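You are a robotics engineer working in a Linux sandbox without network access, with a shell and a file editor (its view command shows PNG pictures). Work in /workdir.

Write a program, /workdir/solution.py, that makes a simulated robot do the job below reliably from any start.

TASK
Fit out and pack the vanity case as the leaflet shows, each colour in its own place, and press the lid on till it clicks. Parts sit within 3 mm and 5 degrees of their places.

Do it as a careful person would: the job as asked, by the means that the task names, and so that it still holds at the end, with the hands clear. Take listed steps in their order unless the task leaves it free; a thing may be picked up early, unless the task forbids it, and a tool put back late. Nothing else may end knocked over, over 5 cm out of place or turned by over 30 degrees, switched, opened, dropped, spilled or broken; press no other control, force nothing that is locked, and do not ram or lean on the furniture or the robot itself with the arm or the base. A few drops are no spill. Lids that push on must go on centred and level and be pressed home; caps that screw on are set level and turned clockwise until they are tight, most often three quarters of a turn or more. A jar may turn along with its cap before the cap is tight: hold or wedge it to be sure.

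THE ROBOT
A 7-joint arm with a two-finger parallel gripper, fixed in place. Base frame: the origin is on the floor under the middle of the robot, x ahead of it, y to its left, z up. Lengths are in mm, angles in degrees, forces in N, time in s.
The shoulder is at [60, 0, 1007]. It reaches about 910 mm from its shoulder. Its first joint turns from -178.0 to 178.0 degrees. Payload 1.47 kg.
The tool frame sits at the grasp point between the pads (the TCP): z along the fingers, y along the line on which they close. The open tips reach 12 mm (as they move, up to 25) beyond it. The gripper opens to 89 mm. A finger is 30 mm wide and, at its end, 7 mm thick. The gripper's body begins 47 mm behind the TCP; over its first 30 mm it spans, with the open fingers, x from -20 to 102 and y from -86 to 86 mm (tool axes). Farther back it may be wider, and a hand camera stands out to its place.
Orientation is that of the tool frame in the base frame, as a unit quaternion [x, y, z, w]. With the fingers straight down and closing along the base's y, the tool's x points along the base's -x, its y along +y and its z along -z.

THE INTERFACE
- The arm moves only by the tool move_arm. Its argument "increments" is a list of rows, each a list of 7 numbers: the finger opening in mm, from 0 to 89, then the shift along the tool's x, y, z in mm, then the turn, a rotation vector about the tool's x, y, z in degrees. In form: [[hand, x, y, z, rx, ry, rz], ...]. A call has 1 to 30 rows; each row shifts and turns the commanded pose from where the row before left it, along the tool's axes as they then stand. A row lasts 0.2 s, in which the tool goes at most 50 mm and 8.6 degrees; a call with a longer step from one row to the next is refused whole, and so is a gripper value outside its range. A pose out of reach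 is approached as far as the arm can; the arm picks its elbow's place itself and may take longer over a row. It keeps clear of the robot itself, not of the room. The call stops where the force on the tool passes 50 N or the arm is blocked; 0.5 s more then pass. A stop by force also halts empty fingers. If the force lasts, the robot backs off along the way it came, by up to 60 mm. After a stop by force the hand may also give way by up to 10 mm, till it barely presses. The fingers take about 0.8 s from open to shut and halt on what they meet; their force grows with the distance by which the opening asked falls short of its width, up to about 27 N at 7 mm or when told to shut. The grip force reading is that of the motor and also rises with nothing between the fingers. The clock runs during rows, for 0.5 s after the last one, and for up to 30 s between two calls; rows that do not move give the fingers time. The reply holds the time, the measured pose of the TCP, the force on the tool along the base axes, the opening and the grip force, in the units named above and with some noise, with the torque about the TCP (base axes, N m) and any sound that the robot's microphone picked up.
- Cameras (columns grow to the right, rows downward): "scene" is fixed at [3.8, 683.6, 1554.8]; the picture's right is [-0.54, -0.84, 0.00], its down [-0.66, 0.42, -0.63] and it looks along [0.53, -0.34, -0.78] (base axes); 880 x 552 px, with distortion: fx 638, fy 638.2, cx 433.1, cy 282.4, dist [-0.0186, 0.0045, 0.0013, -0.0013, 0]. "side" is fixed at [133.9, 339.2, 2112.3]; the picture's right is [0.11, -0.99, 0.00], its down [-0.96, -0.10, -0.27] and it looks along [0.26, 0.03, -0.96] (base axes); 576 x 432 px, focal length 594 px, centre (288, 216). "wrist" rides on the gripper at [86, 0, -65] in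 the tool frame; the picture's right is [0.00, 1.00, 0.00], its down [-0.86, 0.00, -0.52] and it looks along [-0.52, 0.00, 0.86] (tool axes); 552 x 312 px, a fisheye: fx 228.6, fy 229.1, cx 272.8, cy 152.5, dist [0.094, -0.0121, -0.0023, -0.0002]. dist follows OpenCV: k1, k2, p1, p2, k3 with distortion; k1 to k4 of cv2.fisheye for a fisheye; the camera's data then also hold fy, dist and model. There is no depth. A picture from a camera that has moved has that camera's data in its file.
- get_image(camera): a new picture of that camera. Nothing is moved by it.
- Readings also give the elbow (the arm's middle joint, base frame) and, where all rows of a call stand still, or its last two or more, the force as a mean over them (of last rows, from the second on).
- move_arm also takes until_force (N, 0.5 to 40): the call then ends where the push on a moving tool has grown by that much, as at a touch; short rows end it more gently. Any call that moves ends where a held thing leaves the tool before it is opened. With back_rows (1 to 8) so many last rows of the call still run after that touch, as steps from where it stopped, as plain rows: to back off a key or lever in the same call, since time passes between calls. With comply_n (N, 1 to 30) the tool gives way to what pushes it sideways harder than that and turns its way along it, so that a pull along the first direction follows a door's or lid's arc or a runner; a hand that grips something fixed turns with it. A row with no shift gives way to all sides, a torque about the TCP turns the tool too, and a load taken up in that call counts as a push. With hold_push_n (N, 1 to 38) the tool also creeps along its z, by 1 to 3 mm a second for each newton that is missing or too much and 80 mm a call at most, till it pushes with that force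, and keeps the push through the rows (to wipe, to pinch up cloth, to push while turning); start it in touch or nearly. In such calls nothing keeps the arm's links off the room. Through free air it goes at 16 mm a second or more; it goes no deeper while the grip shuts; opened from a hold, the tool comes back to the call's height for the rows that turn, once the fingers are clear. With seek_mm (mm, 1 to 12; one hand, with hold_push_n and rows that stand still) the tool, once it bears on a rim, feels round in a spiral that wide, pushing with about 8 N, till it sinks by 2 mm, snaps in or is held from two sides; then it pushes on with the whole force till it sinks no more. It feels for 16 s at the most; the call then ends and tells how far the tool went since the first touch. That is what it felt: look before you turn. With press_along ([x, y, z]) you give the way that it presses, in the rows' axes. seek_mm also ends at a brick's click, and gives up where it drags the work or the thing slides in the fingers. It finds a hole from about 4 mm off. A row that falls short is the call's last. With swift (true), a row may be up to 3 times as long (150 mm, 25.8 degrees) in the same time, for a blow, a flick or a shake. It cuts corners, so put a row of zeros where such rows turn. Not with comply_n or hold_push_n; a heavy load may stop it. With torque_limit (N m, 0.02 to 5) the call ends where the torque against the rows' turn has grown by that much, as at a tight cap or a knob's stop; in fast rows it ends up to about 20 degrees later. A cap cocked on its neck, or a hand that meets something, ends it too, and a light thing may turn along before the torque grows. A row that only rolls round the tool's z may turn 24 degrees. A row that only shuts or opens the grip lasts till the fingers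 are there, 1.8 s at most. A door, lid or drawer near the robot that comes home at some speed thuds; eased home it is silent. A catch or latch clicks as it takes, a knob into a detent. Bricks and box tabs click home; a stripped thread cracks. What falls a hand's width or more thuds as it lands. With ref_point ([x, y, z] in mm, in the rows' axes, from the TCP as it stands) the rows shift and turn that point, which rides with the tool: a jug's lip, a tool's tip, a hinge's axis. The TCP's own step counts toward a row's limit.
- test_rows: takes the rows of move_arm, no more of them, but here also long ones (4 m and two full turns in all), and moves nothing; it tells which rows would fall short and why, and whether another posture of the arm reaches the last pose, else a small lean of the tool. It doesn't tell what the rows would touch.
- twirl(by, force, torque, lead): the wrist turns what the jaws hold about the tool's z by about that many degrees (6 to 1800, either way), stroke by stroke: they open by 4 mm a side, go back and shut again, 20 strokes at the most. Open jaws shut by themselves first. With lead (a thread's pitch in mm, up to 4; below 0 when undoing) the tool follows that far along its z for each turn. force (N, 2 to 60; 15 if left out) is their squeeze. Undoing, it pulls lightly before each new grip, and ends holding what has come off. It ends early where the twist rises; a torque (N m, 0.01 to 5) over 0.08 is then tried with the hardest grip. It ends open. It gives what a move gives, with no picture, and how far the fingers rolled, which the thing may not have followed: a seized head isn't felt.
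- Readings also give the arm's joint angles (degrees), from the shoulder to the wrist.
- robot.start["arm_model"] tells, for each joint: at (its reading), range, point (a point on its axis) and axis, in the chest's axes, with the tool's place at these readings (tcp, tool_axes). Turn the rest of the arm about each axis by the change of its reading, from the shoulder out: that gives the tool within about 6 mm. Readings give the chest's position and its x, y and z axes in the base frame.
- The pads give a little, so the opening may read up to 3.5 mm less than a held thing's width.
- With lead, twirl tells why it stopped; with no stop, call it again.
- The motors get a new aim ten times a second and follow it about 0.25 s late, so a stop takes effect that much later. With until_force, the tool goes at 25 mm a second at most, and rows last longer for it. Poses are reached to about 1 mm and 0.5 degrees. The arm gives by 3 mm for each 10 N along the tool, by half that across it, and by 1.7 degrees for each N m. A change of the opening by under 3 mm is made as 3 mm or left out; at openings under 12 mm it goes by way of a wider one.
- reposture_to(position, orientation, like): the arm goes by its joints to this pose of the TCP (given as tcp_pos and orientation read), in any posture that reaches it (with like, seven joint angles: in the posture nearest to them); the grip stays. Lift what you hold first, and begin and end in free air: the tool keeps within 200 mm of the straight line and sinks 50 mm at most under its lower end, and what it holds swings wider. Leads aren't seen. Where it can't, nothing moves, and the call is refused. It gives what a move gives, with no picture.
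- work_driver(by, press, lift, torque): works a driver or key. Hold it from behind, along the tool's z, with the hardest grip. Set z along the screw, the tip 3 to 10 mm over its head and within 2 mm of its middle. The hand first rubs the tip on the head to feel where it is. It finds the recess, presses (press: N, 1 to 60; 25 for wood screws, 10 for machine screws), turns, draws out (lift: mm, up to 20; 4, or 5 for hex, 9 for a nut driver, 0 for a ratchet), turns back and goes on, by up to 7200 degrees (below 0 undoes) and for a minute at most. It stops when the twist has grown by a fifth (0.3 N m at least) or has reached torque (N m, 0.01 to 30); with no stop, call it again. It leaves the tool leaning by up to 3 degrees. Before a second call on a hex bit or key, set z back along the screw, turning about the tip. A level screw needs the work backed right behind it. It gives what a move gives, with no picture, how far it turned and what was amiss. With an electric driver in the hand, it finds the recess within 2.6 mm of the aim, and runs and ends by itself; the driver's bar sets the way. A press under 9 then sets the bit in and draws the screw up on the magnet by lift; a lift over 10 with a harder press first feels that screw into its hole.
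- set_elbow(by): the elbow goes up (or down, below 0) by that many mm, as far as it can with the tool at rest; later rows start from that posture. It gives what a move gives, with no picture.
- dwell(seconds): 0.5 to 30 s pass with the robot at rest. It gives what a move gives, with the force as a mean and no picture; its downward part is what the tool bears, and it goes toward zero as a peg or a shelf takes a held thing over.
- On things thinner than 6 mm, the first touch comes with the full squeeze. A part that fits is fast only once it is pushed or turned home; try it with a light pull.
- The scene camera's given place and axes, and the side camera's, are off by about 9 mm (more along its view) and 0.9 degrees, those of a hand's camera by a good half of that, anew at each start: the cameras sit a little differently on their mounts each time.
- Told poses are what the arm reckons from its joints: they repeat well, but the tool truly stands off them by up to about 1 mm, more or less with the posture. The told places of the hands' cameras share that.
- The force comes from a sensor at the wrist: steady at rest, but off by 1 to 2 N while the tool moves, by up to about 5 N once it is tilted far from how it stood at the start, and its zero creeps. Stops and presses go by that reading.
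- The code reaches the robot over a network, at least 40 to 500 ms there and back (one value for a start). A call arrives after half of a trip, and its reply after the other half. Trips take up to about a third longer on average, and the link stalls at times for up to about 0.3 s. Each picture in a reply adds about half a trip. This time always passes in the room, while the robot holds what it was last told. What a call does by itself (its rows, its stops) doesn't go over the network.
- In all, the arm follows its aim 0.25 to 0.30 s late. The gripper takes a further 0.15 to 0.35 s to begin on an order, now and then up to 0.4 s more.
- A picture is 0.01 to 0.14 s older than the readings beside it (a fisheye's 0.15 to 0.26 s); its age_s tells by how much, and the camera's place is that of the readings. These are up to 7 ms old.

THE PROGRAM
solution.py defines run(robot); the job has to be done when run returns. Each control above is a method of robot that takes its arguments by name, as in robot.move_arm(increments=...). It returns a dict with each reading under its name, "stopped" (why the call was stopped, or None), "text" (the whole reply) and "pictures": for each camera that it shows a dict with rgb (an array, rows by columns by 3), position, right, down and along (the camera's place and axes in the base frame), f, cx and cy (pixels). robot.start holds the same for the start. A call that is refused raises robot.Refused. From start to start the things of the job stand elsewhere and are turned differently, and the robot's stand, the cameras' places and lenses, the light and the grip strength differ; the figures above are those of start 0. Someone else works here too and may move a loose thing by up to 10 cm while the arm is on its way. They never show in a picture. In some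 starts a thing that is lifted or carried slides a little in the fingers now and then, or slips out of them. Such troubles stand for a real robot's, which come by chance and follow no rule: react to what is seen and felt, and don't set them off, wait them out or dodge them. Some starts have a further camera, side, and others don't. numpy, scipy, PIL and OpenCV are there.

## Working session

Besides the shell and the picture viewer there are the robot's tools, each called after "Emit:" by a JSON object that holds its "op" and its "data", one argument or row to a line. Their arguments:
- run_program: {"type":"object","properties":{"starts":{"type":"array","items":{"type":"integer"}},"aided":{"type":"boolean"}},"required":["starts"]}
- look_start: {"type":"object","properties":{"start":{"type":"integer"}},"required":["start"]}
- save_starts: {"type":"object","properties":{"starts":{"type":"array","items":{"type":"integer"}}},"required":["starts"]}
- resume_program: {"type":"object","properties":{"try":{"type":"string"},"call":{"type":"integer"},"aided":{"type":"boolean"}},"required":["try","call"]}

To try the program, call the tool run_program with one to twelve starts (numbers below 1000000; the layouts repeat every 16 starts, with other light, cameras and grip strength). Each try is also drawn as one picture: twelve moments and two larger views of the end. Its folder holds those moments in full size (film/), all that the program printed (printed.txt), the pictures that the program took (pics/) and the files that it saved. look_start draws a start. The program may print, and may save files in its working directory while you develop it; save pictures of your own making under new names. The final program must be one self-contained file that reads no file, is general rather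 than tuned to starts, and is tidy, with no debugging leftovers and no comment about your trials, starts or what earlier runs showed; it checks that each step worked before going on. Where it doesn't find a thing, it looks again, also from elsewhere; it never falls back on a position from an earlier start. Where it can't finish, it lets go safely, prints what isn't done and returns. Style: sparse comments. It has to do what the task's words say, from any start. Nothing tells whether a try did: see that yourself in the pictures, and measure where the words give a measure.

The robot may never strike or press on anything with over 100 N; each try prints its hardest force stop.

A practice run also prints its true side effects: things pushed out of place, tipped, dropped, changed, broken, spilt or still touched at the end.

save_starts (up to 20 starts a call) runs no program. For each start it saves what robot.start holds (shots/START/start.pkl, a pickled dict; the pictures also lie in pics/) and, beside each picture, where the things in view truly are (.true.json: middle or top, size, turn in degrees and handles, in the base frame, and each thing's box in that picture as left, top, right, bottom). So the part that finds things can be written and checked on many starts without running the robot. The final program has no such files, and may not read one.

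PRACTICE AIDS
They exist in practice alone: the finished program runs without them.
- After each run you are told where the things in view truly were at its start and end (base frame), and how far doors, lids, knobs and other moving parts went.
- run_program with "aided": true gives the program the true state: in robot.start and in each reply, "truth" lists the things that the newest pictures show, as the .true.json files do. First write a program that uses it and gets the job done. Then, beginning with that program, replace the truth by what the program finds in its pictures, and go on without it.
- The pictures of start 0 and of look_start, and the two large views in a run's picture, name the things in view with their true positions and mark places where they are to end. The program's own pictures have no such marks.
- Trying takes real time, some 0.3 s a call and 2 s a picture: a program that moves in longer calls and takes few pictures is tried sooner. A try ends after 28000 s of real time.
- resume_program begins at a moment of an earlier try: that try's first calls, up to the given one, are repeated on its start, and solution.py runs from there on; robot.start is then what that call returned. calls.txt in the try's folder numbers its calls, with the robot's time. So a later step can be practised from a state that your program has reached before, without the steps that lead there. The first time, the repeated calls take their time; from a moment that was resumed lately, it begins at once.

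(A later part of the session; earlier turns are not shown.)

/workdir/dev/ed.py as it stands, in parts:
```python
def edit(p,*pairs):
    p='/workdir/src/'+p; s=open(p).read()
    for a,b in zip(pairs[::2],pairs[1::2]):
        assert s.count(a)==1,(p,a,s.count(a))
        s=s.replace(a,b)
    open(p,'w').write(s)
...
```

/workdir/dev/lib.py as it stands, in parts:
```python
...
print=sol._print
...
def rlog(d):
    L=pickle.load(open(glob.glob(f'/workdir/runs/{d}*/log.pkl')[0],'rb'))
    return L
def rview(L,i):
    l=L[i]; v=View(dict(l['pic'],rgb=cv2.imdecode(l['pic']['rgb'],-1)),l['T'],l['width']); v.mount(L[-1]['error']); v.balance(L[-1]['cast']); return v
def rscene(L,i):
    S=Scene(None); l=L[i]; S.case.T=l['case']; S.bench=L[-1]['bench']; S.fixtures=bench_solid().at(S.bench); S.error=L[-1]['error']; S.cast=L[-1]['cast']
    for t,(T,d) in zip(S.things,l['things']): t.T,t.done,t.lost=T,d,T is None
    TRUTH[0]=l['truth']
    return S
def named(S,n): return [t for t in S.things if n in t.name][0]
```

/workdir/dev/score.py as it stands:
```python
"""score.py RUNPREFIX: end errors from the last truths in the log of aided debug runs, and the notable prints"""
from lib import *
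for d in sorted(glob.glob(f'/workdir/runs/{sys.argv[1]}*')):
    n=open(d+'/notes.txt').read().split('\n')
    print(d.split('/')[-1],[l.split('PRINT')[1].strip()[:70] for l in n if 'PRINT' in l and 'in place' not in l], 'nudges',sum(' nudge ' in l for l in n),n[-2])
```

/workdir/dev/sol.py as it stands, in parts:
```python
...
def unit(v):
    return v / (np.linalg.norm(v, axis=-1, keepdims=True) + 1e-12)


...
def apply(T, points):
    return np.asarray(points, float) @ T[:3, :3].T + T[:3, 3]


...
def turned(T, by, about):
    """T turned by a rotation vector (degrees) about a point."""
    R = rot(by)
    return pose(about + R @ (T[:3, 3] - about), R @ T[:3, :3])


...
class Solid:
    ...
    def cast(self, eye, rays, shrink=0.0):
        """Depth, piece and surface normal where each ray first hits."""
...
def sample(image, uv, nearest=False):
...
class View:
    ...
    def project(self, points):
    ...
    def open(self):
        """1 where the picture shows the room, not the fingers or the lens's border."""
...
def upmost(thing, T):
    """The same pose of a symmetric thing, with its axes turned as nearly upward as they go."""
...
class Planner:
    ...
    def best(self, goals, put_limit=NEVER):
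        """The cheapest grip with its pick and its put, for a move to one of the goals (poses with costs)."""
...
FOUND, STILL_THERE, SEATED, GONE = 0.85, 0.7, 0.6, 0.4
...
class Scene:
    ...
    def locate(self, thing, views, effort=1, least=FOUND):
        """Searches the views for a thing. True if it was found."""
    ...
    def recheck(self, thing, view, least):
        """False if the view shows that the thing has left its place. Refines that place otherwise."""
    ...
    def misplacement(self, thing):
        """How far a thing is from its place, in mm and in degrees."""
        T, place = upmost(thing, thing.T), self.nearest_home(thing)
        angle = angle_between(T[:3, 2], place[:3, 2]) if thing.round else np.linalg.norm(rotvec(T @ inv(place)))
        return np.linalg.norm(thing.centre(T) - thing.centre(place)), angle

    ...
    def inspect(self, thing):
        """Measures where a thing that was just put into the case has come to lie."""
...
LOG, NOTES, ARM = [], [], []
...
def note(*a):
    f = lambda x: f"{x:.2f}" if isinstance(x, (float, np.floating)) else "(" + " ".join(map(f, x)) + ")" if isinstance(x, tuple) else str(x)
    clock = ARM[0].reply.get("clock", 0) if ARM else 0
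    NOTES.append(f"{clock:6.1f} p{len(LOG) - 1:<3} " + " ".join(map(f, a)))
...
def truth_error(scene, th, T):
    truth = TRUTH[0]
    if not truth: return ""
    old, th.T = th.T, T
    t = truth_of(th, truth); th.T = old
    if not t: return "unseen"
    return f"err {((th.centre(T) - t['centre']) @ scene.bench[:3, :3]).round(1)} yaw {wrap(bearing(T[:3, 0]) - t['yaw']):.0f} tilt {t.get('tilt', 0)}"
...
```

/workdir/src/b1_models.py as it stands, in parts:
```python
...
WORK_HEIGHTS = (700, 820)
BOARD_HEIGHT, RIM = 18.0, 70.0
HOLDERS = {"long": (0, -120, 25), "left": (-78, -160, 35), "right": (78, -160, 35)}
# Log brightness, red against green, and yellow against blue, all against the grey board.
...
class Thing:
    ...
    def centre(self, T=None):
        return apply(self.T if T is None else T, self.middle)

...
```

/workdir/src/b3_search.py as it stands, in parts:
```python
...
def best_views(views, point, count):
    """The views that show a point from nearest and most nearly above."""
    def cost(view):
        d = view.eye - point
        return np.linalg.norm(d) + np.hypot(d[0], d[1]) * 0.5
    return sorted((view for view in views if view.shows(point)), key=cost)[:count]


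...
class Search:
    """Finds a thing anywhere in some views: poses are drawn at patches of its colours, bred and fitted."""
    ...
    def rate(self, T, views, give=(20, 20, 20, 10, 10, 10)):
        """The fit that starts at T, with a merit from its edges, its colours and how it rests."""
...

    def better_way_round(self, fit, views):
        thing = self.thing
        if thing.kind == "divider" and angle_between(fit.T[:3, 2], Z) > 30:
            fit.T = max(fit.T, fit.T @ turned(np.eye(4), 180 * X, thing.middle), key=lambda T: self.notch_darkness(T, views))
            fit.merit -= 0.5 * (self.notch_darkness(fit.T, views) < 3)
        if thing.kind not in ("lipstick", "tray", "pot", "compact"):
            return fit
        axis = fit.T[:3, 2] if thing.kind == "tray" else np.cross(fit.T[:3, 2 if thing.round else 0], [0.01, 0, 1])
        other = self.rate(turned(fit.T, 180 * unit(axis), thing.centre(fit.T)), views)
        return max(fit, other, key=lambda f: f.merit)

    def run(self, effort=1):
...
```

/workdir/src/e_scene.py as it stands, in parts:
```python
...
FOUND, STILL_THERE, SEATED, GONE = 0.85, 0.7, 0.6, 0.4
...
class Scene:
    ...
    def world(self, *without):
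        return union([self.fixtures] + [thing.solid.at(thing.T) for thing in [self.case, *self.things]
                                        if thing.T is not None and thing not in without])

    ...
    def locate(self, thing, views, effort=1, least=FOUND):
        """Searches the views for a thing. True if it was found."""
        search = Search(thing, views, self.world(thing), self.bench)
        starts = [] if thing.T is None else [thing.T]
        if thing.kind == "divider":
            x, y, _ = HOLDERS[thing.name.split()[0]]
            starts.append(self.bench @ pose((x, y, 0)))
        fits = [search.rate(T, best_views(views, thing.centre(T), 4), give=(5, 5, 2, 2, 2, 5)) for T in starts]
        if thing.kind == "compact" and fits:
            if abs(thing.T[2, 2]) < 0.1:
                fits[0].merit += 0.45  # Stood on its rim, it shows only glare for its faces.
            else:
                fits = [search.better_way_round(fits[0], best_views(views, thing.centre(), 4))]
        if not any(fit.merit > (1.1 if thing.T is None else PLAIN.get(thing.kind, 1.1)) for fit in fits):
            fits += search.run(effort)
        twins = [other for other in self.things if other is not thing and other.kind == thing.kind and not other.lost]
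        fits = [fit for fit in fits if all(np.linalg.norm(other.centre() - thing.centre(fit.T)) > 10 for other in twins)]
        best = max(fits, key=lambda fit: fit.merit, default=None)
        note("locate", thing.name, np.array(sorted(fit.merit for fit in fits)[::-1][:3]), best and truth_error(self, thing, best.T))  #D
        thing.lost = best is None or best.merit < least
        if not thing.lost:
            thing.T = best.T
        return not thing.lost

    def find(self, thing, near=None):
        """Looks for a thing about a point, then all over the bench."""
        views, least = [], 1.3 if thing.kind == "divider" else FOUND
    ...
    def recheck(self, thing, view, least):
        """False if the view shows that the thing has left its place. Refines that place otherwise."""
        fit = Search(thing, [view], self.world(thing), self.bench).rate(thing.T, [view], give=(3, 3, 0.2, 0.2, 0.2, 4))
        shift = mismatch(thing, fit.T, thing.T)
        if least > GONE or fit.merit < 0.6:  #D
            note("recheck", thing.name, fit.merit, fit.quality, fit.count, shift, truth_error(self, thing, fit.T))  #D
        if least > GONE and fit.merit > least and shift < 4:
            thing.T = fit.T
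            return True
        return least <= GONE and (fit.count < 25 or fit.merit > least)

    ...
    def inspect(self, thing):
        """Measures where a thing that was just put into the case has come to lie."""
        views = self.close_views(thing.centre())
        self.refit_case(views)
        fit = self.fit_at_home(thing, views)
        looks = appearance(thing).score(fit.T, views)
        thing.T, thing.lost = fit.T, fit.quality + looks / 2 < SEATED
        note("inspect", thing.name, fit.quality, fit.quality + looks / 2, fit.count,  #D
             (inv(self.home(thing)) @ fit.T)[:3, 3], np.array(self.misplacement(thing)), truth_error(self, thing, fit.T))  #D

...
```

```bash
cd /workdir/dev; cat ed.py; cat lib.py; cat t33.py; cat tail.py; cat ../src/c_arm.py
```

```text
def edit(p,*pairs):
    p='/workdir/src/'+p; s=open(p).read()
    for a,b in zip(pairs[::2],pairs[1::2]):
        assert s.count(a)==1,(p,a,s.count(a))
        s=s.replace(a,b)
    open(p,'w').write(s)
def between(p,a,b,new):
    p='/workdir/src/'+p; s=open(p).read(); i=s.index(a); j=s.index(b,i) if b else len(s); open(p,'w').write(s[:i]+new+s[j:])
import pickle, glob, time, sys
src=''.join(open(f).read() for f in sorted(glob.glob('/workdir/src/*.py'))+['/workdir/dev/tail.py'])
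import os
if open('/workdir/dev/sol.py').read()!=src: open('/workdir/dev/sol.py.%d'%os.getpid(),'w').write(src); os.replace('/workdir/dev/sol.py.%d'%os.getpid(),'/workdir/dev/sol.py')
sys.path.insert(0,'/workdir/dev')
from sol import *
import sol
print=sol._print
np.set_printoptions(suppress=True,linewidth=200,precision=2)
def load(d):
    log=pickle.load(open(glob.glob(f'/workdir/runs/{d}/log.pkl')[0],'rb'))
    V=[]
    for l in log:
        if l.get('cam')=='wrist':
            if 'T' not in l: l['T']=pose(l['r']['tcp_pos'],Rotation.from_quat(l['r']['orientation']).as_matrix()); l['width']=l['r']['grip_width']
            v=View(l['pic'],l['T'],l['width']); v.tag=l.get('tag'); v.truth=l['truth']; V.append(v)
    return log,V
def tile(ims,cols):
    ims=list(ims); h=max(i.shape[0] for i in ims); w=max(i.shape[1] for i in ims)
    ims=[np.pad(i,((0,h-i.shape[0]),(0,w-i.shape[1]),(0,0))) for i in ims]
    while len(ims)%cols: ims.append(ims[0]*0)
    return np.vstack([np.hstack(ims[i:i+cols]) for i in range(0,len(ims),cols)])
def save(im,f='/workdir/v/a.png'): cv2.imwrite(f,im[...,::-1])
def draw(e,T,size=300,gain=1.5,text=''):
    v=e.view; uv=v.project(apply(T,e.points)); c=(uv.min(0)+uv.max(0))/2; r=max((uv.max(0)-uv.min(0)).max()/2+8,20); k=size/2/r
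    M=np.array([[k,0,size/2-k*c[0]],[0,k,size/2-k*c[1]]])
    im=np.clip(cv2.warpAffine(v.rgb*(0.6+0.4*v.open()[...,None]).astype(np.float32),M,(size,size),flags=cv2.INTER_CUBIC)*gain,0,255).astype(np.uint8)
    for p,s in zip(uv,e.support):
        q=M@[*p,1]; cv2.circle(im,(int(q[0]*16),int(q[1]*16)),20,(0,255,0) if s>.5 else (255,0,255),-1,cv2.LINE_AA,4)
    cv2.putText(im,text,(3,14),0,0.45,(255,255,0))
    return im
def truth_of0(th,truth):
    w=th.name.split()
    key={'bottle':w[0]+' mini','pot':w[0]+' travel','lipstick':w[0]+' square','tray':'tray','compact':'compact','lid':'case lid','divider':' '.join(w[-2:]),'case':'xx'}[th.kind]
    c=[t for t in truth if key in t['name']]
    if 'short' in key and len(c)==2: c.sort(key=lambda t:t['centre'][0]-t['centre'][1]); c=[c[w[0]=='right']]
    return c[0] if c else None
def true_pose(th,t):
    R=rot(Z*t['yaw'])
    return pose(np.array(t['centre'])-R@th.middle,R)
def new_case(T):
    c=Thing('case','case',case_solid(),'pink',np.eye(4)); c.T=T; return c
def prepared(d):
    log,V=load(d); C=log[0]['C']; case=new_case(C)
    import os
    f=f'/workdir/runs/{d}/cal.pkl'
    if os.path.exists(f): e,case.T=pickle.load(open(f,'rb'))
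    else:
        e,q=calibrate(case,V[:10],bench_solid().at(C),np.zeros(6),(10,8,6,4,2.5,1.5,1,1)); pickle.dump((e,case.T),open(f,'wb'))
    for v in V: v.mount(e)
    return log,V,case
RUNS=[d.split('/')[-1] for d in sorted(glob.glob('/workdir/runs/009*'))]
def nearest(V,c,n=4):
    ok=[v for v in V if sample(v.open(),v.project(c[None]),True)[0]]
    return sorted(ok,key=lambda v:np.linalg.norm(v.eye-c))[:n]
def true_world(log,V,case):
    things=list(leaflet_steps()); tr={}
    for th in things:
        t=truth_of0(th,log[0]['truth']); th.t=t; th.T=true_pose(th,t)
        if th.kind=='divider' : pass
    return things
def others(things,case,th):
    return union([bench_solid().at(case.T),case.solid.at(case.T)]+[t.solid.at(t.T) for t in things if t is not th and t.T is not None])
def rlog(d):
    L=pickle.load(open(glob.glob(f'/workdir/runs/{d}*/log.pkl')[0],'rb'))
    return L
def rview(L,i):
    l=L[i]; v=View(dict(l['pic'],rgb=cv2.imdecode(l['pic']['rgb'],-1)),l['T'],l['width']); v.mount(L[-1]['error']); v.balance(L[-1]['cast']); return v
def rscene(L,i):
    S=Scene(None); l=L[i]; S.case.T=l['case']; S.bench=L[-1]['bench']; S.fixtures=bench_solid().at(S.bench); S.error=L[-1]['error']; S.cast=L[-1]['cast']
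    for t,(T,d) in zip(S.things,l['things']): t.T,t.done,t.lost=T,d,T is None
    TRUTH[0]=l['truth']
    return S
def named(S,n): return [t for t in S.things if n in t.name][0]
from lib import *
for run,name,cases in (('027_start77','tray',((160,(159,160),2),(163,range(159,164),2))),):
  L=rlog(run)
  for i,V,eff in cases:
   for keepT in (1,0):
    S=rscene(L,i); th=named(S,name); NOTES.clear(); t0=time.time()
    if not keepT: th.T=None
    print(S.locate(th,[rview(L,k) for k in V],eff),NOTES,th.T is not None and th.tilt(),time.time()-t0)


import pickle, time, inspect as _inspect
LOG, NOTES, ARM = [], [], []
np.set_printoptions(suppress=True, linewidth=200, precision=2)
def note(*a):
    f = lambda x: f"{x:.2f}" if isinstance(x, (float, np.floating)) else "(" + " ".join(map(f, x)) + ")" if isinstance(x, tuple) else str(x)
    clock = ARM[0].reply.get("clock", 0) if ARM else 0
    NOTES.append(f"{clock:6.1f} p{len(LOG) - 1:<3} " + " ".join(map(f, a)))
def truth_of(th, truth):
    w = th.name.split()
    key = {'bottle': w[0] + ' mini', 'pot': w[0] + ' travel', 'lipstick': w[0] + ' square', 'tray': 'tray', 'compact': 'compact', 'lid': 'case lid', 'divider': ' '.join(w[-2:]), 'case': 'xx'}[th.kind]
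    c = [t for t in truth if key in t['name']]
    if th.T is not None: c.sort(key=lambda t: np.linalg.norm(th.centre() - t['centre']))
    return c[0] if c else None
def truth_error(scene, th, T):
    truth = TRUTH[0]
    if not truth: return ""
    old, th.T = th.T, T
    t = truth_of(th, truth); th.T = old
    if not t: return "unseen"
    return f"err {((th.centre(T) - t['centre']) @ scene.bench[:3, :3]).round(1)} yaw {wrap(bearing(T[:3, 0]) - t['yaw']):.0f} tilt {t.get('tilt', 0)}"
TRUTH, LAST = [None], [None]
def keep(scene, view):
    LOG.append(dict(pic=LAST[0], T=scene.arm.T, width=scene.arm.width, truth=TRUTH[0], clock=scene.arm.reply.get('clock'), error=scene.error, cast=scene.cast,
                    bench=scene.bench, case=scene.case.T, things=[(t.T, t.done) for t in scene.things], tag=[f.function for f in _inspect.stack(0)[2:5]]))
def dump(packer):
    for l in LOG: l['pic'] = dict(l['pic'], rgb=cv2.imencode('.png', np.asarray(l['pic']['rgb']))[1])
    pickle.dump(LOG, open('log.pkl', 'wb'))
    open('notes.txt', 'w').write("\n".join(NOTES) + f"\ncpu {time.process_time():.0f}\n")
class Spy:
    def __init__(self, robot): self.r = robot
    def __getattr__(self, k): return getattr(self.r, k)
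    def get_image(self, **k):
        q = self.r.get_image(**k); LAST[0] = q['pictures'][k['camera']]; TRUTH[0] = q.get('truth'); return q
    def move_arm(self, **k):
        q = self.r.move_arm(**k)
        if q.get('heard') or (q['stopped'] and 'changed' not in q['stopped']) or 'out of reach' in q['text']: note('REPLY', q['stopped'], q.get('heard'), q['grip_width'], np.array(q['tcp_pos']), 'out of reach' in q['text'])
        return q
_run, _init, _print = run, Arm.__init__, print
def print(*a):
    note('PRINT', *a)
    if 'in place' not in a[0]: _print(*a)
def _spy_init(self, robot): _init(self, robot); ARM[:] = [self]
Arm.__init__ = _spy_init
def run(robot): _run(Spy(robot))


# ---------------------------------------------------------------- the arm

SHOULDER_TO_WRIST, WRIST_OFFSET, WRIST_TO_TCP = 648.0, 76.0, 247.0
GIVE, GIVE_IN_TURN = np.array([0.2, 0.2, 0.4]), 1.2
CAMERA = pose([86, 0, -65], np.column_stack([Y, unit(np.array([-0.856, 0, -0.517])), unit(np.array([-0.517, 0, 0.856]))]))


class Arm:
    def __init__(self, robot):
        self.robot = robot
        model = robot.start["arm_model"]
        chest = pose(robot.start["chest position"], np.array(robot.start["chest axes"]).T)
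        self.shoulder = apply(chest, model["point"][0])
        self.opening = 89.0
        self.heard = ""
        self.read(robot.start)
        self.aim = self.T

    def read(self, reply):
        self.reply = reply
        self.T = pose(reply["tcp_pos"], Rotation.from_quat(reply["orientation"]).as_matrix())
        self.width = reply["grip_width"]
        self.force = np.array(reply["contact_force"], float)
        self.moment = np.array(reply["moment"], float)
        self.heard += str(reply.get("heard") or "")

    def order(self, control, **arguments):
        try:
            self.read(control(**arguments))
        except self.robot.Refused as refusal:
            raise Trouble(f"the robot refused: {refusal}") from None

    def slack(self, T):
        """Roughly how far inside the arm's reach a pose lies."""
        d = T[:3, 3] - WRIST_TO_TCP * T[:3, 2] - self.shoulder
        along = d @ T[:3, 2]
        across = np.linalg.norm(d - along * T[:3, 2])
        return SHOULDER_TO_WRIST - np.hypot(along, across - WRIST_OFFSET)

    def within_reach(self, T, about=None, slack=8.0):
        """T, leant about a point just as far as the arm needs to reach it."""
        about = T[:3, 3] if about is None else about
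        axis = unit(np.cross(about - self.shoulder, Z))
        for _ in range(100):
            if self.slack(T) >= slack:
                break
            T = turned(T, 0.5 * axis, about)
        return T

    def outward(self, p):
        return bearing(p - self.shoulder)

    def twist(self, T, near=0.0):
        """The tool's heading from the outward direction; of its equals the one closest to near."""
        return near + wrap(heading_of(T) - self.outward(T[:3, 3]) - near)

    def present_twist(self):
        return self.twist(self.T, -self.reply["joint angles"][6])

    def path(self, A, twist_a, B, twist_b, step, turn, ease=True):
        """Poses along the straight line from A to B, with the heading wound from one twist to the other."""
        heading, lean_a, lean_b = heading_of(A), swing(-Z, A[:3, 2]), swing(-Z, B[:3, 2])
        spin = twist_b - twist_a + wrap(self.outward(B[:3, 3]) - self.outward(A[:3, 3]))
        shift = B[:3, 3] - A[:3, 3]
        rows = max(np.linalg.norm(shift) / step, np.hypot(abs(spin), np.linalg.norm(lean_b - lean_a)) * 1.08 / turn)
        count = int(rows) + 1
        speed = np.ones(count)
        if ease and rows > 0.5:
            speed = np.concatenate([[0.3, 0.7], np.ones(count - 1), [0.7, 0.3]])
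        return [pose(A[:3, 3] + s * shift, rot(lean_a + s * (lean_b - lean_a)) @ downward(heading + s * spin))
                for s in np.cumsum(speed) / speed.sum()]

    def rows(self, poses):
        steps = [inv(a) @ b for a, b in zip([self.aim] + poses, poses)]
        return [[float(x) for x in (self.opening, *d[:3, 3], *rotvec(d))] for d in steps]

    def route(self, goals, step, turn, ease=True):
        """Poses through goals, each a pose or a pose with its twist."""
        A, twist_a, poses = self.aim, self.twist(self.aim, self.present_twist()), []
        for goal in goals:
            B, twist_b = goal if isinstance(goal, tuple) else (goal, self.twist(goal, twist_a))
            poses += self.path(A, twist_a, B, twist_b, step, turn, ease)
            A, twist_a = B, twist_b
        return poses

    def can_follow(self, goals):
        for turn in (30, 60, 120):
            rows = self.rows(self.route(goals, 2000, turn, ease=False))
            if len(rows) <= 30:
                break
        try:
            text = self.robot.test_rows(increments=rows)["text"]
            if "every row is in reach" not in text: note("test", text[:300], np.array(self.reply["joint angles"]))  #D
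            return "every row is in reach" in text
        except self.robot.Refused:
            return False

    def move(self, *goals, step=40.0, turn=8.0, ease=True, **options):
        """Goes through the goals and comes to rest. Returns why it stopped short, or None."""
        poses = self.route(goals, step, turn, ease)
        rows = self.rows(poses + poses[-1:] * 2)
        for first in range(0, len(rows), 30):
            self.order(self.robot.move_arm, increments=rows[first:first + 30], **options)
            stopped = self.reply["stopped"] or ("out of reach" if "out of reach" in self.reply["text"] else None)
            if stopped:
                self.wait()
                self.aim = self.T
                return stopped
        miss = inv(poses[-1]) @ self.T
        pressing = np.linalg.norm(self.force) > 7
        share = 1.0 if "hold_push_n" in options else 0.0 if pressing else 1.0 if np.linalg.norm(miss[:3, 3]) > 6 else 0.25
        self.aim = poses[-1] @ pose(share * miss[:3, 3], rot(share * rotvec(miss)))
        return None

    def go(self, *goals, **options):
        stopped = self.move(*goals, **options)
        if stopped:
            raise Trouble(f"the arm stopped: {stopped}")

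    def bear(self, push, force, moment):
        """Moves the aim by what the arm gives, till it pushes straight down that much harder than at some readings."""
        for _ in range(4):
            excess, R = self.force - force - push * Z, self.T[:3, :3]
            if np.linalg.norm(excess) < 2.5:
                break
            yielded = turned(self.aim, GIVE_IN_TURN * (self.moment - moment), self.aim[:3, 3])
            self.go(shifted(yielded, R @ (GIVE * (excess @ R))), step=1.5, ease=False)
            note("bear", self.force, self.moment, self.heard)  #D

    def seek(self, force, width):
        """Bears down and feels round for a way in."""
        self.order(self.robot.move_arm, increments=[[self.opening] + [0.0] * 6] * 5, hold_push_n=force, seek_mm=width,
                   press_along=(-self.T[2, :3]).tolist())
        note("seek", self.reply["stopped"], self.force)  #D
        self.wait()
        self.aim = self.T

    def contorted(self):
        """True if the wrist or the upper arm has rolled over, which costs reach."""
        joints = self.reply["joint angles"]
        return abs(joints[4]) > 100 or abs(joints[2]) > 100

    def straighten(self, height):
        """Swings into the plain posture, high over the bench."""
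        heading = self.outward(self.T[:3, 3])
        with contextlib.suppress(Trouble):
            self.order(self.robot.reposture_to, position=(self.shoulder * [1, 1, 0] + rot(Z * heading) @ (450, 0, height)).tolist(),
                       orientation=Rotation.from_matrix(downward(heading)).as_quat().tolist(),
                       like=[float(heading), -10.0, 0.0, 100.0, 0.0, 90.0, 0.0])
        self.wait()
        self.aim = self.T
        note("straightened", np.array(self.reply["joint angles"]))  #D

    def wait(self, seconds=0.5):
        self.order(self.robot.dwell, seconds=seconds)

    def grip(self, opening):
        self.opening = float(np.clip(opening, 0, 89))
        self.order(self.robot.move_arm, increments=[[self.opening] + [0.0] * 6] * 2)
```

```bash
cd /workdir/dev; cat > /tmp/e1.py <<'EOF'
from ed import *
edit('b3_search.py',
'''    def better_way_round(self, fit, views):
''','''    def other_way(self, T, views, doubt=0.0):
        """T end for end if the views show a lipstick's band nearer to its other end, else None."""
        if self.thing.kind != "lipstick":
            return None
        T, evidence = upmost(self.thing, T), 0.0
        ends = apply(T, [[[(BAND + side * x, y, 19.4) for y in range(-6, 7, 3)] for x in (30.5, 32, 33.5, 35)] for side in (-1, 1)])
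        for view in views:
            uv, sight = view.project(ends), ends[:, :, 2].reshape(-1, 3) - view.eye
            hidden = self.world.cast(view.eye, unit(sight))[0] < np.linalg.norm(sight, axis=1) - 1
            if sample(view.open(), uv, nearest=True).all() and not hidden.any():
                near, far = np.linalg.norm(np.diff(sample(view.tones, uv).mean(2), axis=1), axis=2).sum(1)
                evidence += (far - near) / (far + near + 0.1)
        note("ends", self.thing.name, evidence)  #D
        return T @ turned(np.eye(4), 180 * Z, BAND * X) if evidence > doubt else None

    def better_way_round(self, fit, views):
''',
'''        other = self.rate(turned(fit.T, 180 * unit(axis), thing.centre(fit.T)), views)
        return max(fit, other, key=lambda f: f.merit)
''','''        return max(fit, self.rate(turned(fit.T, 180 * unit(axis), thing.centre(fit.T)), views), key=lambda f: f.merit)
''')
edit('b1_models.py',
'''BOARD_HEIGHT, RIM = 18.0, 70.0
''','''BOARD_HEIGHT, RIM, BAND = 18.0, 70.0, -3.05
''')
edit('e_scene.py',
'''        if not thing.lost:
            thing.T = best.T
        return not thing.lost
''','''        if not thing.lost:
            views = best_views(views, thing.centre(best.T), 4)
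            other = search.other_way(best.T, views)
            thing.T = best.T if other is None else search.rate(other, views, give=(3, 3, 2, 2, 2, 3)).T
        return not thing.lost
''',
'''        fit = Search(thing, [view], self.world(thing), self.bench).rate(thing.T, [view], give=(3, 3, 0.2, 0.2, 0.2, 4))
''','''        search = Search(thing, [view], self.world(thing), self.bench)
        fit = search.rate(thing.T, [view], give=(3, 3, 0.2, 0.2, 0.2, 4))
''',
'''        if least > GONE and fit.merit > least and shift < 4:
''','''        if least > GONE and fit.merit > least and shift < 4 and search.other_way(fit.T, [view], 0.3) is None:
''',
'''        thing.T, thing.lost = fit.T, fit.quality + looks / 2 < SEATED
''','''        other = Search(thing, views, self.world(thing), self.bench).other_way(fit.T, views, 0.3)
        thing.T, thing.lost = fit.T if other is None else other, fit.quality + looks / 2 < SEATED
''')
EOF
python3 /tmp/e1.py 2>&1 || (cp /tmp/e1.py ./e1.py; python3 e1.py; rm e1.py); grep -n "lipstick\|silver" ../runs/028_start86/notes.txt | head -40
```

```text
Traceback (most recent call last):
  File "/tmp/e1.py", line 1, in <module>
    from ed import *
ModuleNotFoundError: No module named 'ed'
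15:  45.7 p10  locate orange lipstick [ 1.38  0.39 -0.02] err [0.2 0.7 0.4] yaw 0 tilt 0
16:  45.7 p10  locate black lipstick [1.1  0.73 0.2 ] err [0.5 1.4 0.5] yaw 0 tilt 0
17:  45.7 p10  locate silver lipstick [1.03 0.43 0.33] err [6.2 1.2 1.5] yaw -178 tilt 90
18:  45.7 p10  silver, black [ 0.3  -0.89]
163: 668.6 p70  recheck silver lipstick 1.22 0.66 116 2.45 err [8.  0.9 1.5] yaw -179 tilt 90
164: 676.0 p70  take silver lipstick 20.40 [-0.84  0.46 -1.32] [-0.5  0.4 -0.5] [-35.  26.  20. 118. -18.  40.  41.]
171: 708.3 p74  inspect silver lipstick 0.43 0.95 312 [-1.87  0.25 -0.01] [1.89 0.59] err [6.  0.6 0.2] yaw -179 tilt 90
172: 708.3 p74  PRINT silver lipstick: in place
174: 712.4 p75  recheck orange lipstick 1.07 0.64 134 0.81 err [-0.6  0.7  0.4] yaw 0 tilt 0
175: 719.6 p75  take orange lipstick 20.00 [-0.38  0.01  0.49] [-0.4  0.3 -0.3] [-18.  22.  24. 123. -14.  39. -50.]
182: 753.2 p79  inspect orange lipstick 0.62 1.21 320 [-0.7  -0.08 -0.03] [0.7  0.14] err [-0.  -0.1  0.1] yaw 0 tilt 0
183: 753.2 p79  PRINT orange lipstick: in place
185: 757.1 p80  recheck black lipstick 1.28 0.68 139 0.42 err [0.2 1.4 0.5] yaw -0 tilt 0
186: 764.2 p80  take black lipstick 20.40 [ 0.47 -0.66  0.61] [-0.3 -0.1 -0.4] [ -4.  -9.  24. 160.  11.  28. -24.]
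193: 797.1 p84  inspect black lipstick 0.44 0.95 304 [0.87 0.29 0.04] [0.92 0.65] err [0.7 0.4 0.2] yaw -0 tilt 0
194: 797.1 p84  PRINT black lipstick: in place
206: 850.9 p92  audit silver lipstick 1.13 0.32 [-1.71  0.06  0.02]
207: 850.9 p92  audit orange lipstick 1.16 1.68 [-0.61  1.18  0.06]
208: 850.9 p92  audit black lipstick 1.24 1.44 [ 0.79  1.07 -0.01]
```

```bash
cd /workdir/dev; export OMP_NUM_THREADS=1; git -C /workdir status >/dev/null 2>&1; grep -n "other_way" ../src/*.py | wc -l; cat > t37.py <<'EOF'
from lib import *
run='028_start86'; L=rlog(run)
S=rscene(L,11); th=named(S,'silver'); old=th.T; th.T=None; NOTES.clear()
V=[rview(L,k) for k in range(11)]
print(S.locate(th,V),NOTES, truth_error(S,th,th.T))
S=rscene(L,70); th=named(S,'silver'); NOTES.clear()
print(S.recheck(th,rview(L,70),STILL_THERE),NOTES)
S=rscene(L,74); th=named(S,'silver'); NOTES.clear()
S.close_views=lambda p:[rview(L,73),rview(L,74)]
S.inspect(th); print(NOTES, S.misplacement(th), truth_error(S,th,th.T))
EOF
python3 t37.py
```

```text
4
True ['   0.0 p-1  locate silver lipstick [1.03 0.43 0.33] err [6.2 1.2 1.5] yaw -178 tilt 90', '   0.0 p-1  ends silver lipstick 0.46'] err [0.3 0.9 0.4] yaw 1 tilt 90
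False ['   0.0 p-1  recheck silver lipstick 1.22 0.66 116 2.45 err [8.  0.9 1.5] yaw -179 tilt 90', '   0.0 p-1  ends silver lipstick 0.81']
['   0.0 p-1  case 0.81 418 [-0.48  0.44  0.  ] -0.04', '   0.0 p-1  ends silver lipstick 1.30', '   0.0 p-1  inspect silver lipstick 0.43 0.95 312 [-1.87  0.25 -0.01] [  7.97 179.41] err [6.  0.6 0.2] yaw -179 tilt 90'] (np.float64(7.9701774576320625), np.float64(179.41475563024008)) err [-0.1  0.5  0.2] yaw 1 tilt 90
```

```bash
cd /workdir; python3 dev/score.py 028; grep -n -B22 -A14 "would not go in" runs/028_start82/notes.txt | cut -c1-220
```

```text
028_start80 ['The case is packed and its lid has clicked home.'] nudges 2 cpu 76
028_start81 ['left short divider: it has slid in the fingers', 'tray: the arm stopped: stopped in row 9: the held thing left the tool;', 'The case is packed and its lid has clicked home.'] nudges 0 cpu 82
028_start82 ['left short divider: the arm stopped: stopped in row 5: the held thing ', 'compact: it would not go in', 'The case is packed and its lid has clicked home.'] nudges 5 cpu 90
028_start83 ['The case is packed and its lid has clicked home.'] nudges 1 cpu 82
028_start84 ['green pot: the fingers did not close on it as planned', 'The case is packed and its lid has clicked home.'] nudges 0 cpu 81
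028_start85 ['The case is packed and its lid has clicked home.'] nudges 0 cpu 87
028_start86 ['tray: the arm stopped: stopped in row 9: the held thing left the tool;', 'The case is packed and its lid has clicked home.'] nudges 0 cpu 80
028_start87 ['left short divider: it has slid in the fingers', 'compact: the arm stopped: stopped in row 9: the held thing left the to', 'The case is packed and its lid has clicked home.'] nudges 2 cpu 101
028_start88 ['red bottle: the fingers did not close on it as planned', 'The case is packed and its lid has clicked home.'] nudges 1 cpu 90
028_start89 ['red bottle: it has moved', 'The case is packed and its lid has clicked home.'] nudges 0 cpu 79
028_start90 ['The case is packed and its lid has clicked home.'] nudges 2 cpu 80
028_start94 ['The case is packed and its lid has clicked home.'] nudges 1 cpu 75
224- 977.5 p99  case 0.79 299 [2.75 1.89 0.  ] -0.54
225- 987.0 p99  feel -1 True 5.33 [ 0.71 -0.42  0.1 ] [0.06 0.11 0.02]
226- 990.0 p99  feel -1 True 5.46 [ 0.64 -0.49  0.  ] [0.08 0.1  0.02]
227-1007.2 p99  seek None [ 0.6 -0.6  6.7]
228-1008.4 p99  sought 5.43 [-1.74 -2.53  5.43]
229-1013.7 p99  feel -1 True 5.34 [0.14 0.14 2.1 ] [0.09 0.02 0.02]
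230-1016.7 p99  feel -1 True 5.34 [ 0.71 -0.99  0.2 ] [0.11 0.06 0.02]
231-1034.1 p99  seek None [2.8 0.1 6.2]
232-1035.2 p99  sought 5.37 [-0.34 -3.42  5.37]
233-1039.7 p99  feel -1 True 5.23 [1.48 3.04 0.7 ] [0.2  0.05 0.02]
234-1042.6 p99  feel -1 True 5.14 [0.91 2.19 0.9 ] [0.11 0.07 0.  ]
235-1042.6 p99  REPLY stopped in row 5: it sank and bears again, or is held from two sides; the commanded pose is now the measured one None 55.20 [708.1 206.9 858.1] False
236-1050.4 p99  seek stopped in row 5: it sank and bears again, or is held from two sides; the commanded pose is now the measured one [-0.2 -1.1  1.4]
237-1051.5 p99  sought 5.21 [1.36 1.98 5.21]
238-1057.5 p99  feel -1 True 5.35 [ 0.92 -0.63  0.  ] [0.06 0.14 0.02]
239-1060.5 p99  feel -1 True 5.35 [ 0.78 -0.35 -0.2 ] [0.03 0.13 0.01]
240-1077.8 p99  seek None [ 0.3 -3.   7.6]
241-1078.9 p99  sought 5.12 [-2.21 -0.48  5.12]
242-1084.0 p99  feel -1 True 5.29 [ 3.61 -0.06  0.  ] [ 0.11 -0.02  0.01]
243-1087.0 p99  feel -1 True 5.02 [ 2.05 -0.35 -0.1 ] [ 0.11  0.04 -0.01]
244-1104.2 p99  seek None [ 3.  -3.4  8.2]
245-1105.4 p99  sought 5.29 [-3.84  0.31  5.29]
246:1105.4 p99  PRINT compact: it would not go in
247-1115.9 p100 in hand 1.19 1.19 0.45 167 [0.12 0.22 4.72] [-0.06  2.87 -0.  ] 55.20 err [0.4 1.6 0.6] yaw -80 tilt 0
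248-1125.6 p100 feel 4 False 4.03 [ 0.85 -0.7  -0.6 ] [0.11 0.12 0.01]
249-1129.1 p100 feel -1 True 1.34 [ 0.64 -0.35  0.1 ] [0.06 0.12 0.01]
250-1140.4 p102 locate compact [1.29] err [1.2 1.5 0.8] yaw -81 tilt 0
251-1140.4 p102 plan 0.22 (0 0.02 0.20 74 65)
252-1146.7 p103 recheck compact 1.51 0.67 122 1.60 err [ 1.3 -0.1  0.7] yaw -81 tilt 0
253-1154.7 p103 take compact 56.00 [-0.11  0.29  0.1 ] [ 0.2 -0.6 -0.6] [-11.  45.  14.  83. -13.  53.  82.]
254-1154.7 p104 in hand 1.22 1.22 0.49 178 [ 0.27  0.04 -0.18] [-0.    0.14 -0.  ] 56.00 err [ 1.1 -0.1 -0.1] yaw 144 tilt 0
255-1165.2 p105 in hand 1.30 1.30 0.58 174 [ 0.25 -0.05  0.53] [-0.    0.51  0.  ] 56.00 err [ 0.8  0.2 -0.5] yaw 144 tilt 0
256-1165.2 p105 case 0.69 311 [ 0.59 -0.5   0.04] -0.77
257-1174.2 p105 feel -1 False 0.58 [ 0.57 -0.85  2.5 ] [ 0.02  0.06 -0.03]
258-1186.0 p107 case 0.75 439 [0.14 0.06 0.04] -0.68
259-1186.0 p107 inspect compact 0.38 1.02 240 [ 0.84 -0.57  0.41] [1.37 2.3 ] err [0.1 2.1 0.7] yaw 146 tilt 0
260-1186.0 p107 PRINT compact: in place
```

```bash
cd /workdir; grep -n -B6 -A8 "did not close" runs/028_start84/notes.txt runs/028_start88/notes.txt | cut -c1-220; grep -h "inspect.*lipstick\|audit.*lipstick" runs/028_start8[23]/notes.txt | cut -c1-200
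```

```text
runs/028_start84/notes.txt-92- 470.5 p40  case 0.74 179 [ 0.3  -0.09  0.  ] -0.01
runs/028_start84/notes.txt-93- 470.5 p40  inspect teal bottle 0.63 1.14 137 [0.76 0.55 0.04] [0.94 0.  ] err [1.1 0.6 0.8] yaw 83 tilt 0
runs/028_start84/notes.txt-94- 470.5 p40  PRINT teal bottle: in place
runs/028_start84/notes.txt-95- 470.5 p40  plan 2.81 (0.40 0.01 2.40 58 44)
runs/028_start84/notes.txt-96- 477.4 p41  recheck green pot 0.88 0.46 151 0.23 err [0.6 1.2 1.2] yaw -159 tilt 0
runs/028_start84/notes.txt-97- 485.4 p41  take green pot 0.00 [ 0.13 -0.2   0.34] [ 0.5 -0.5 -0.6] [ 36.   8.  20. 137.  -3.  34. -52.]
runs/028_start84/notes.txt:98: 487.5 p41  PRINT green pot: the fingers did not close on it as planned
runs/028_start84/notes.txt-99- 500.9 p43  locate green pot [1.1 1.1 1.1] err [1.  0.5 1. ] yaw -160 tilt 0
runs/028_start84/notes.txt-100- 500.9 p43  plan 2.80 (0.40 0.00 2.40 58 44)
runs/028_start84/notes.txt-101- 509.1 p44  recheck green pot 1.01 0.52 147 0.30 err [0.7 0.6 0.9] yaw -160 tilt 0
runs/028_start84/notes.txt-102- 516.6 p44  take green pot 39.90 [-0.68 -0.23 -0.29] [ 0.8 -0.3 -0.1] [ 22.  13.  22. 131.  -8.  36. -60.]
runs/028_start84/notes.txt-103- 516.6 p45  in hand 0.98 0.98 0.44 166 [ 0.01  0.06 -0.1 ] [ 0.01  0.01 -0.  ] 39.90 err [ 0.  -0.1  1.1] yaw -55 tilt 0
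runs/028_start84/notes.txt-104- 526.6 p46  in hand 1.22 1.22 0.63 181 [-0.54  0.07  1.06] [0.06 0.32 0.  ] 39.90 err [1.3 0.  0.4] yaw -56 tilt 1
runs/028_start84/notes.txt-105- 526.6 p46  case 0.69 217 [0.29 0.12 0.  ] -0.02
runs/028_start84/notes.txt-106- 536.5 p46  feel 4 False 3.83 [ 1.06  0.35 -1.1 ] [-0.04  0.16  0.01]
--
runs/028_start88/notes.txt-52- 276.1 p22  case 0.78 151 [ 0.22 -1.02  0.  ] 0.04
runs/028_start88/notes.txt-53- 276.1 p22  inspect right short divider 0.67 1.27 261 [-0.27  0.6   0.18] [0.65 0.27] err [-0.5 -0.8  0.1] yaw 0 tilt 0
runs/028_start88/notes.txt-54- 276.1 p22  PRINT right short divider: in place
runs/028_start88/notes.txt-55- 276.1 p22  plan 0.00 (0.00 0.00 0.00 34 25)
runs/028_start88/notes.txt-56- 281.5 p23  recheck red bottle 1.31 0.67 121 0.30 err [-0.2 -1.6  0.6] yaw 10 tilt 0
runs/028_start88/notes.txt-57- 289.2 p23  take red bottle 0.00 [0.35 0.3  0.16] [-0.2  0.4  0.3] [ 20.  42.  46.  98. -35.  55.  99.]
runs/028_start88/notes.txt:58: 291.1 p23  PRINT red bottle: the fingers did not close on it as planned
runs/028_start88/notes.txt-59- 304.2 p25  locate red bottle [1.32 1.31 1.31] err [-0.3 -1.2  0.3] yaw 132 tilt 0
runs/028_start88/notes.txt-60- 304.2 p25  plan 0.00 (0.00 0.00 0.00 34 25)
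runs/028_start88/notes.txt-61- 309.7 p26  recheck red bottle 1.23 0.61 122 0.51 err [-0.8 -1.2  0.3] yaw 132 tilt 0
runs/028_start88/notes.txt-62- 317.4 p26  take red bottle 16.60 [-0.07  0.39  0.61] [-0.2  0.5  0.3] [  7.  40.  58. 110. -40.  55.  47.]
runs/028_start88/notes.txt-63- 317.4 p27  in hand 0.89 0.89 0.50 69 [-0.13  0.01  0.01] [0.01 0.02 0.  ] 16.60 err [-0.2 -1.3  0.4] yaw -122 tilt 0
runs/028_start88/notes.txt-64- 328.1 p28  in hand 0.97 0.97 0.57 69 [ 0.03  0.05 -0.33] [-0.1   0.02  0.  ] 16.60 err [-1.3 -0.7  0.9] yaw -122 tilt 2
runs/028_start88/notes.txt-65- 328.1 p28  case 0.84 206 [-0.02 -0.99  0.  ] 0.05
runs/028_start88/notes.txt-66- 337.6 p28  feel 4 False 3.79 [-0.49  0.21  0.  ] [-0.05 -0.06  0.  ]
 797.7 p80  inspect silver lipstick 0.50 0.98 300 [1.24 3.21 0.05] [3.44 0.03] err [ 1.   2.3 -0.1] yaw -0 tilt 90
 828.6 p83  inspect silver lipstick 0.47 0.95 303 [-0.58  2.21  0.07] [2.29 0.21] err [ 1.5  2.  -0. ] yaw 0 tilt 90
 873.8 p88  inspect orange lipstick 0.61 1.18 298 [-1.72  1.2   0.04] [2.1  0.02] err [ 1.1  1.1 -0.1] yaw -0 tilt 0
 903.4 p91  inspect orange lipstick 0.59 1.14 311 [0.41 1.28 0.03] [1.34 0.32] err [ 1.1  0.6 -0.1] yaw -0 tilt 0
 952.8 p96  inspect black lipstick 0.47 0.93 311 [-0.16 -0.14 -0.03] [0.22 1.03] err [ 1.2  1.3 -0.1] yaw -1 tilt 0
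1194.4 p110 audit silver lipstick 1.36 2.21 [1.34 2.52 0.01]
1194.4 p110 audit orange lipstick 1.14 2.14 [1.99 2.29 0.02]
1194.4 p110 audit black lipstick 1.27 2.41 [ 1.09  0.34 -0.08]
 729.9 p70  inspect silver lipstick 0.44 0.95 307 [-0.34  0.23  0.1 ] [0.42 0.13] err [-1.2  0.6 -0.8] yaw -0 tilt 0
 777.3 p75  inspect orange lipstick 0.57 1.14 323 [-2.98 -1.14  0.15] [3.2  0.79] err [-1.3 -0.3 -0.7] yaw -1 tilt 0
 809.5 p78  inspect orange lipstick 0.58 1.16 323 [-0.94 -0.73  0.12] [1.2  0.68] err [-1.1 -0.5 -0.7] yaw -1 tilt 0
 861.4 p83  inspect black lipstick 0.41 0.86 323 [-1.73 -0.78  0.06] [1.9  1.66] err [-1.4 -0.5 -0.8] yaw -1 tilt 0
 969.9 p96  audit silver lipstick 1.28 0.52 [-0.31 -0.16  0.08]
 969.9 p96  audit orange lipstick 1.03 1.65 [-1.19  0.44  0.12]
 969.9 p96  audit black lipstick 1.22 1.75 [-1.81  0.25  0.11]
```

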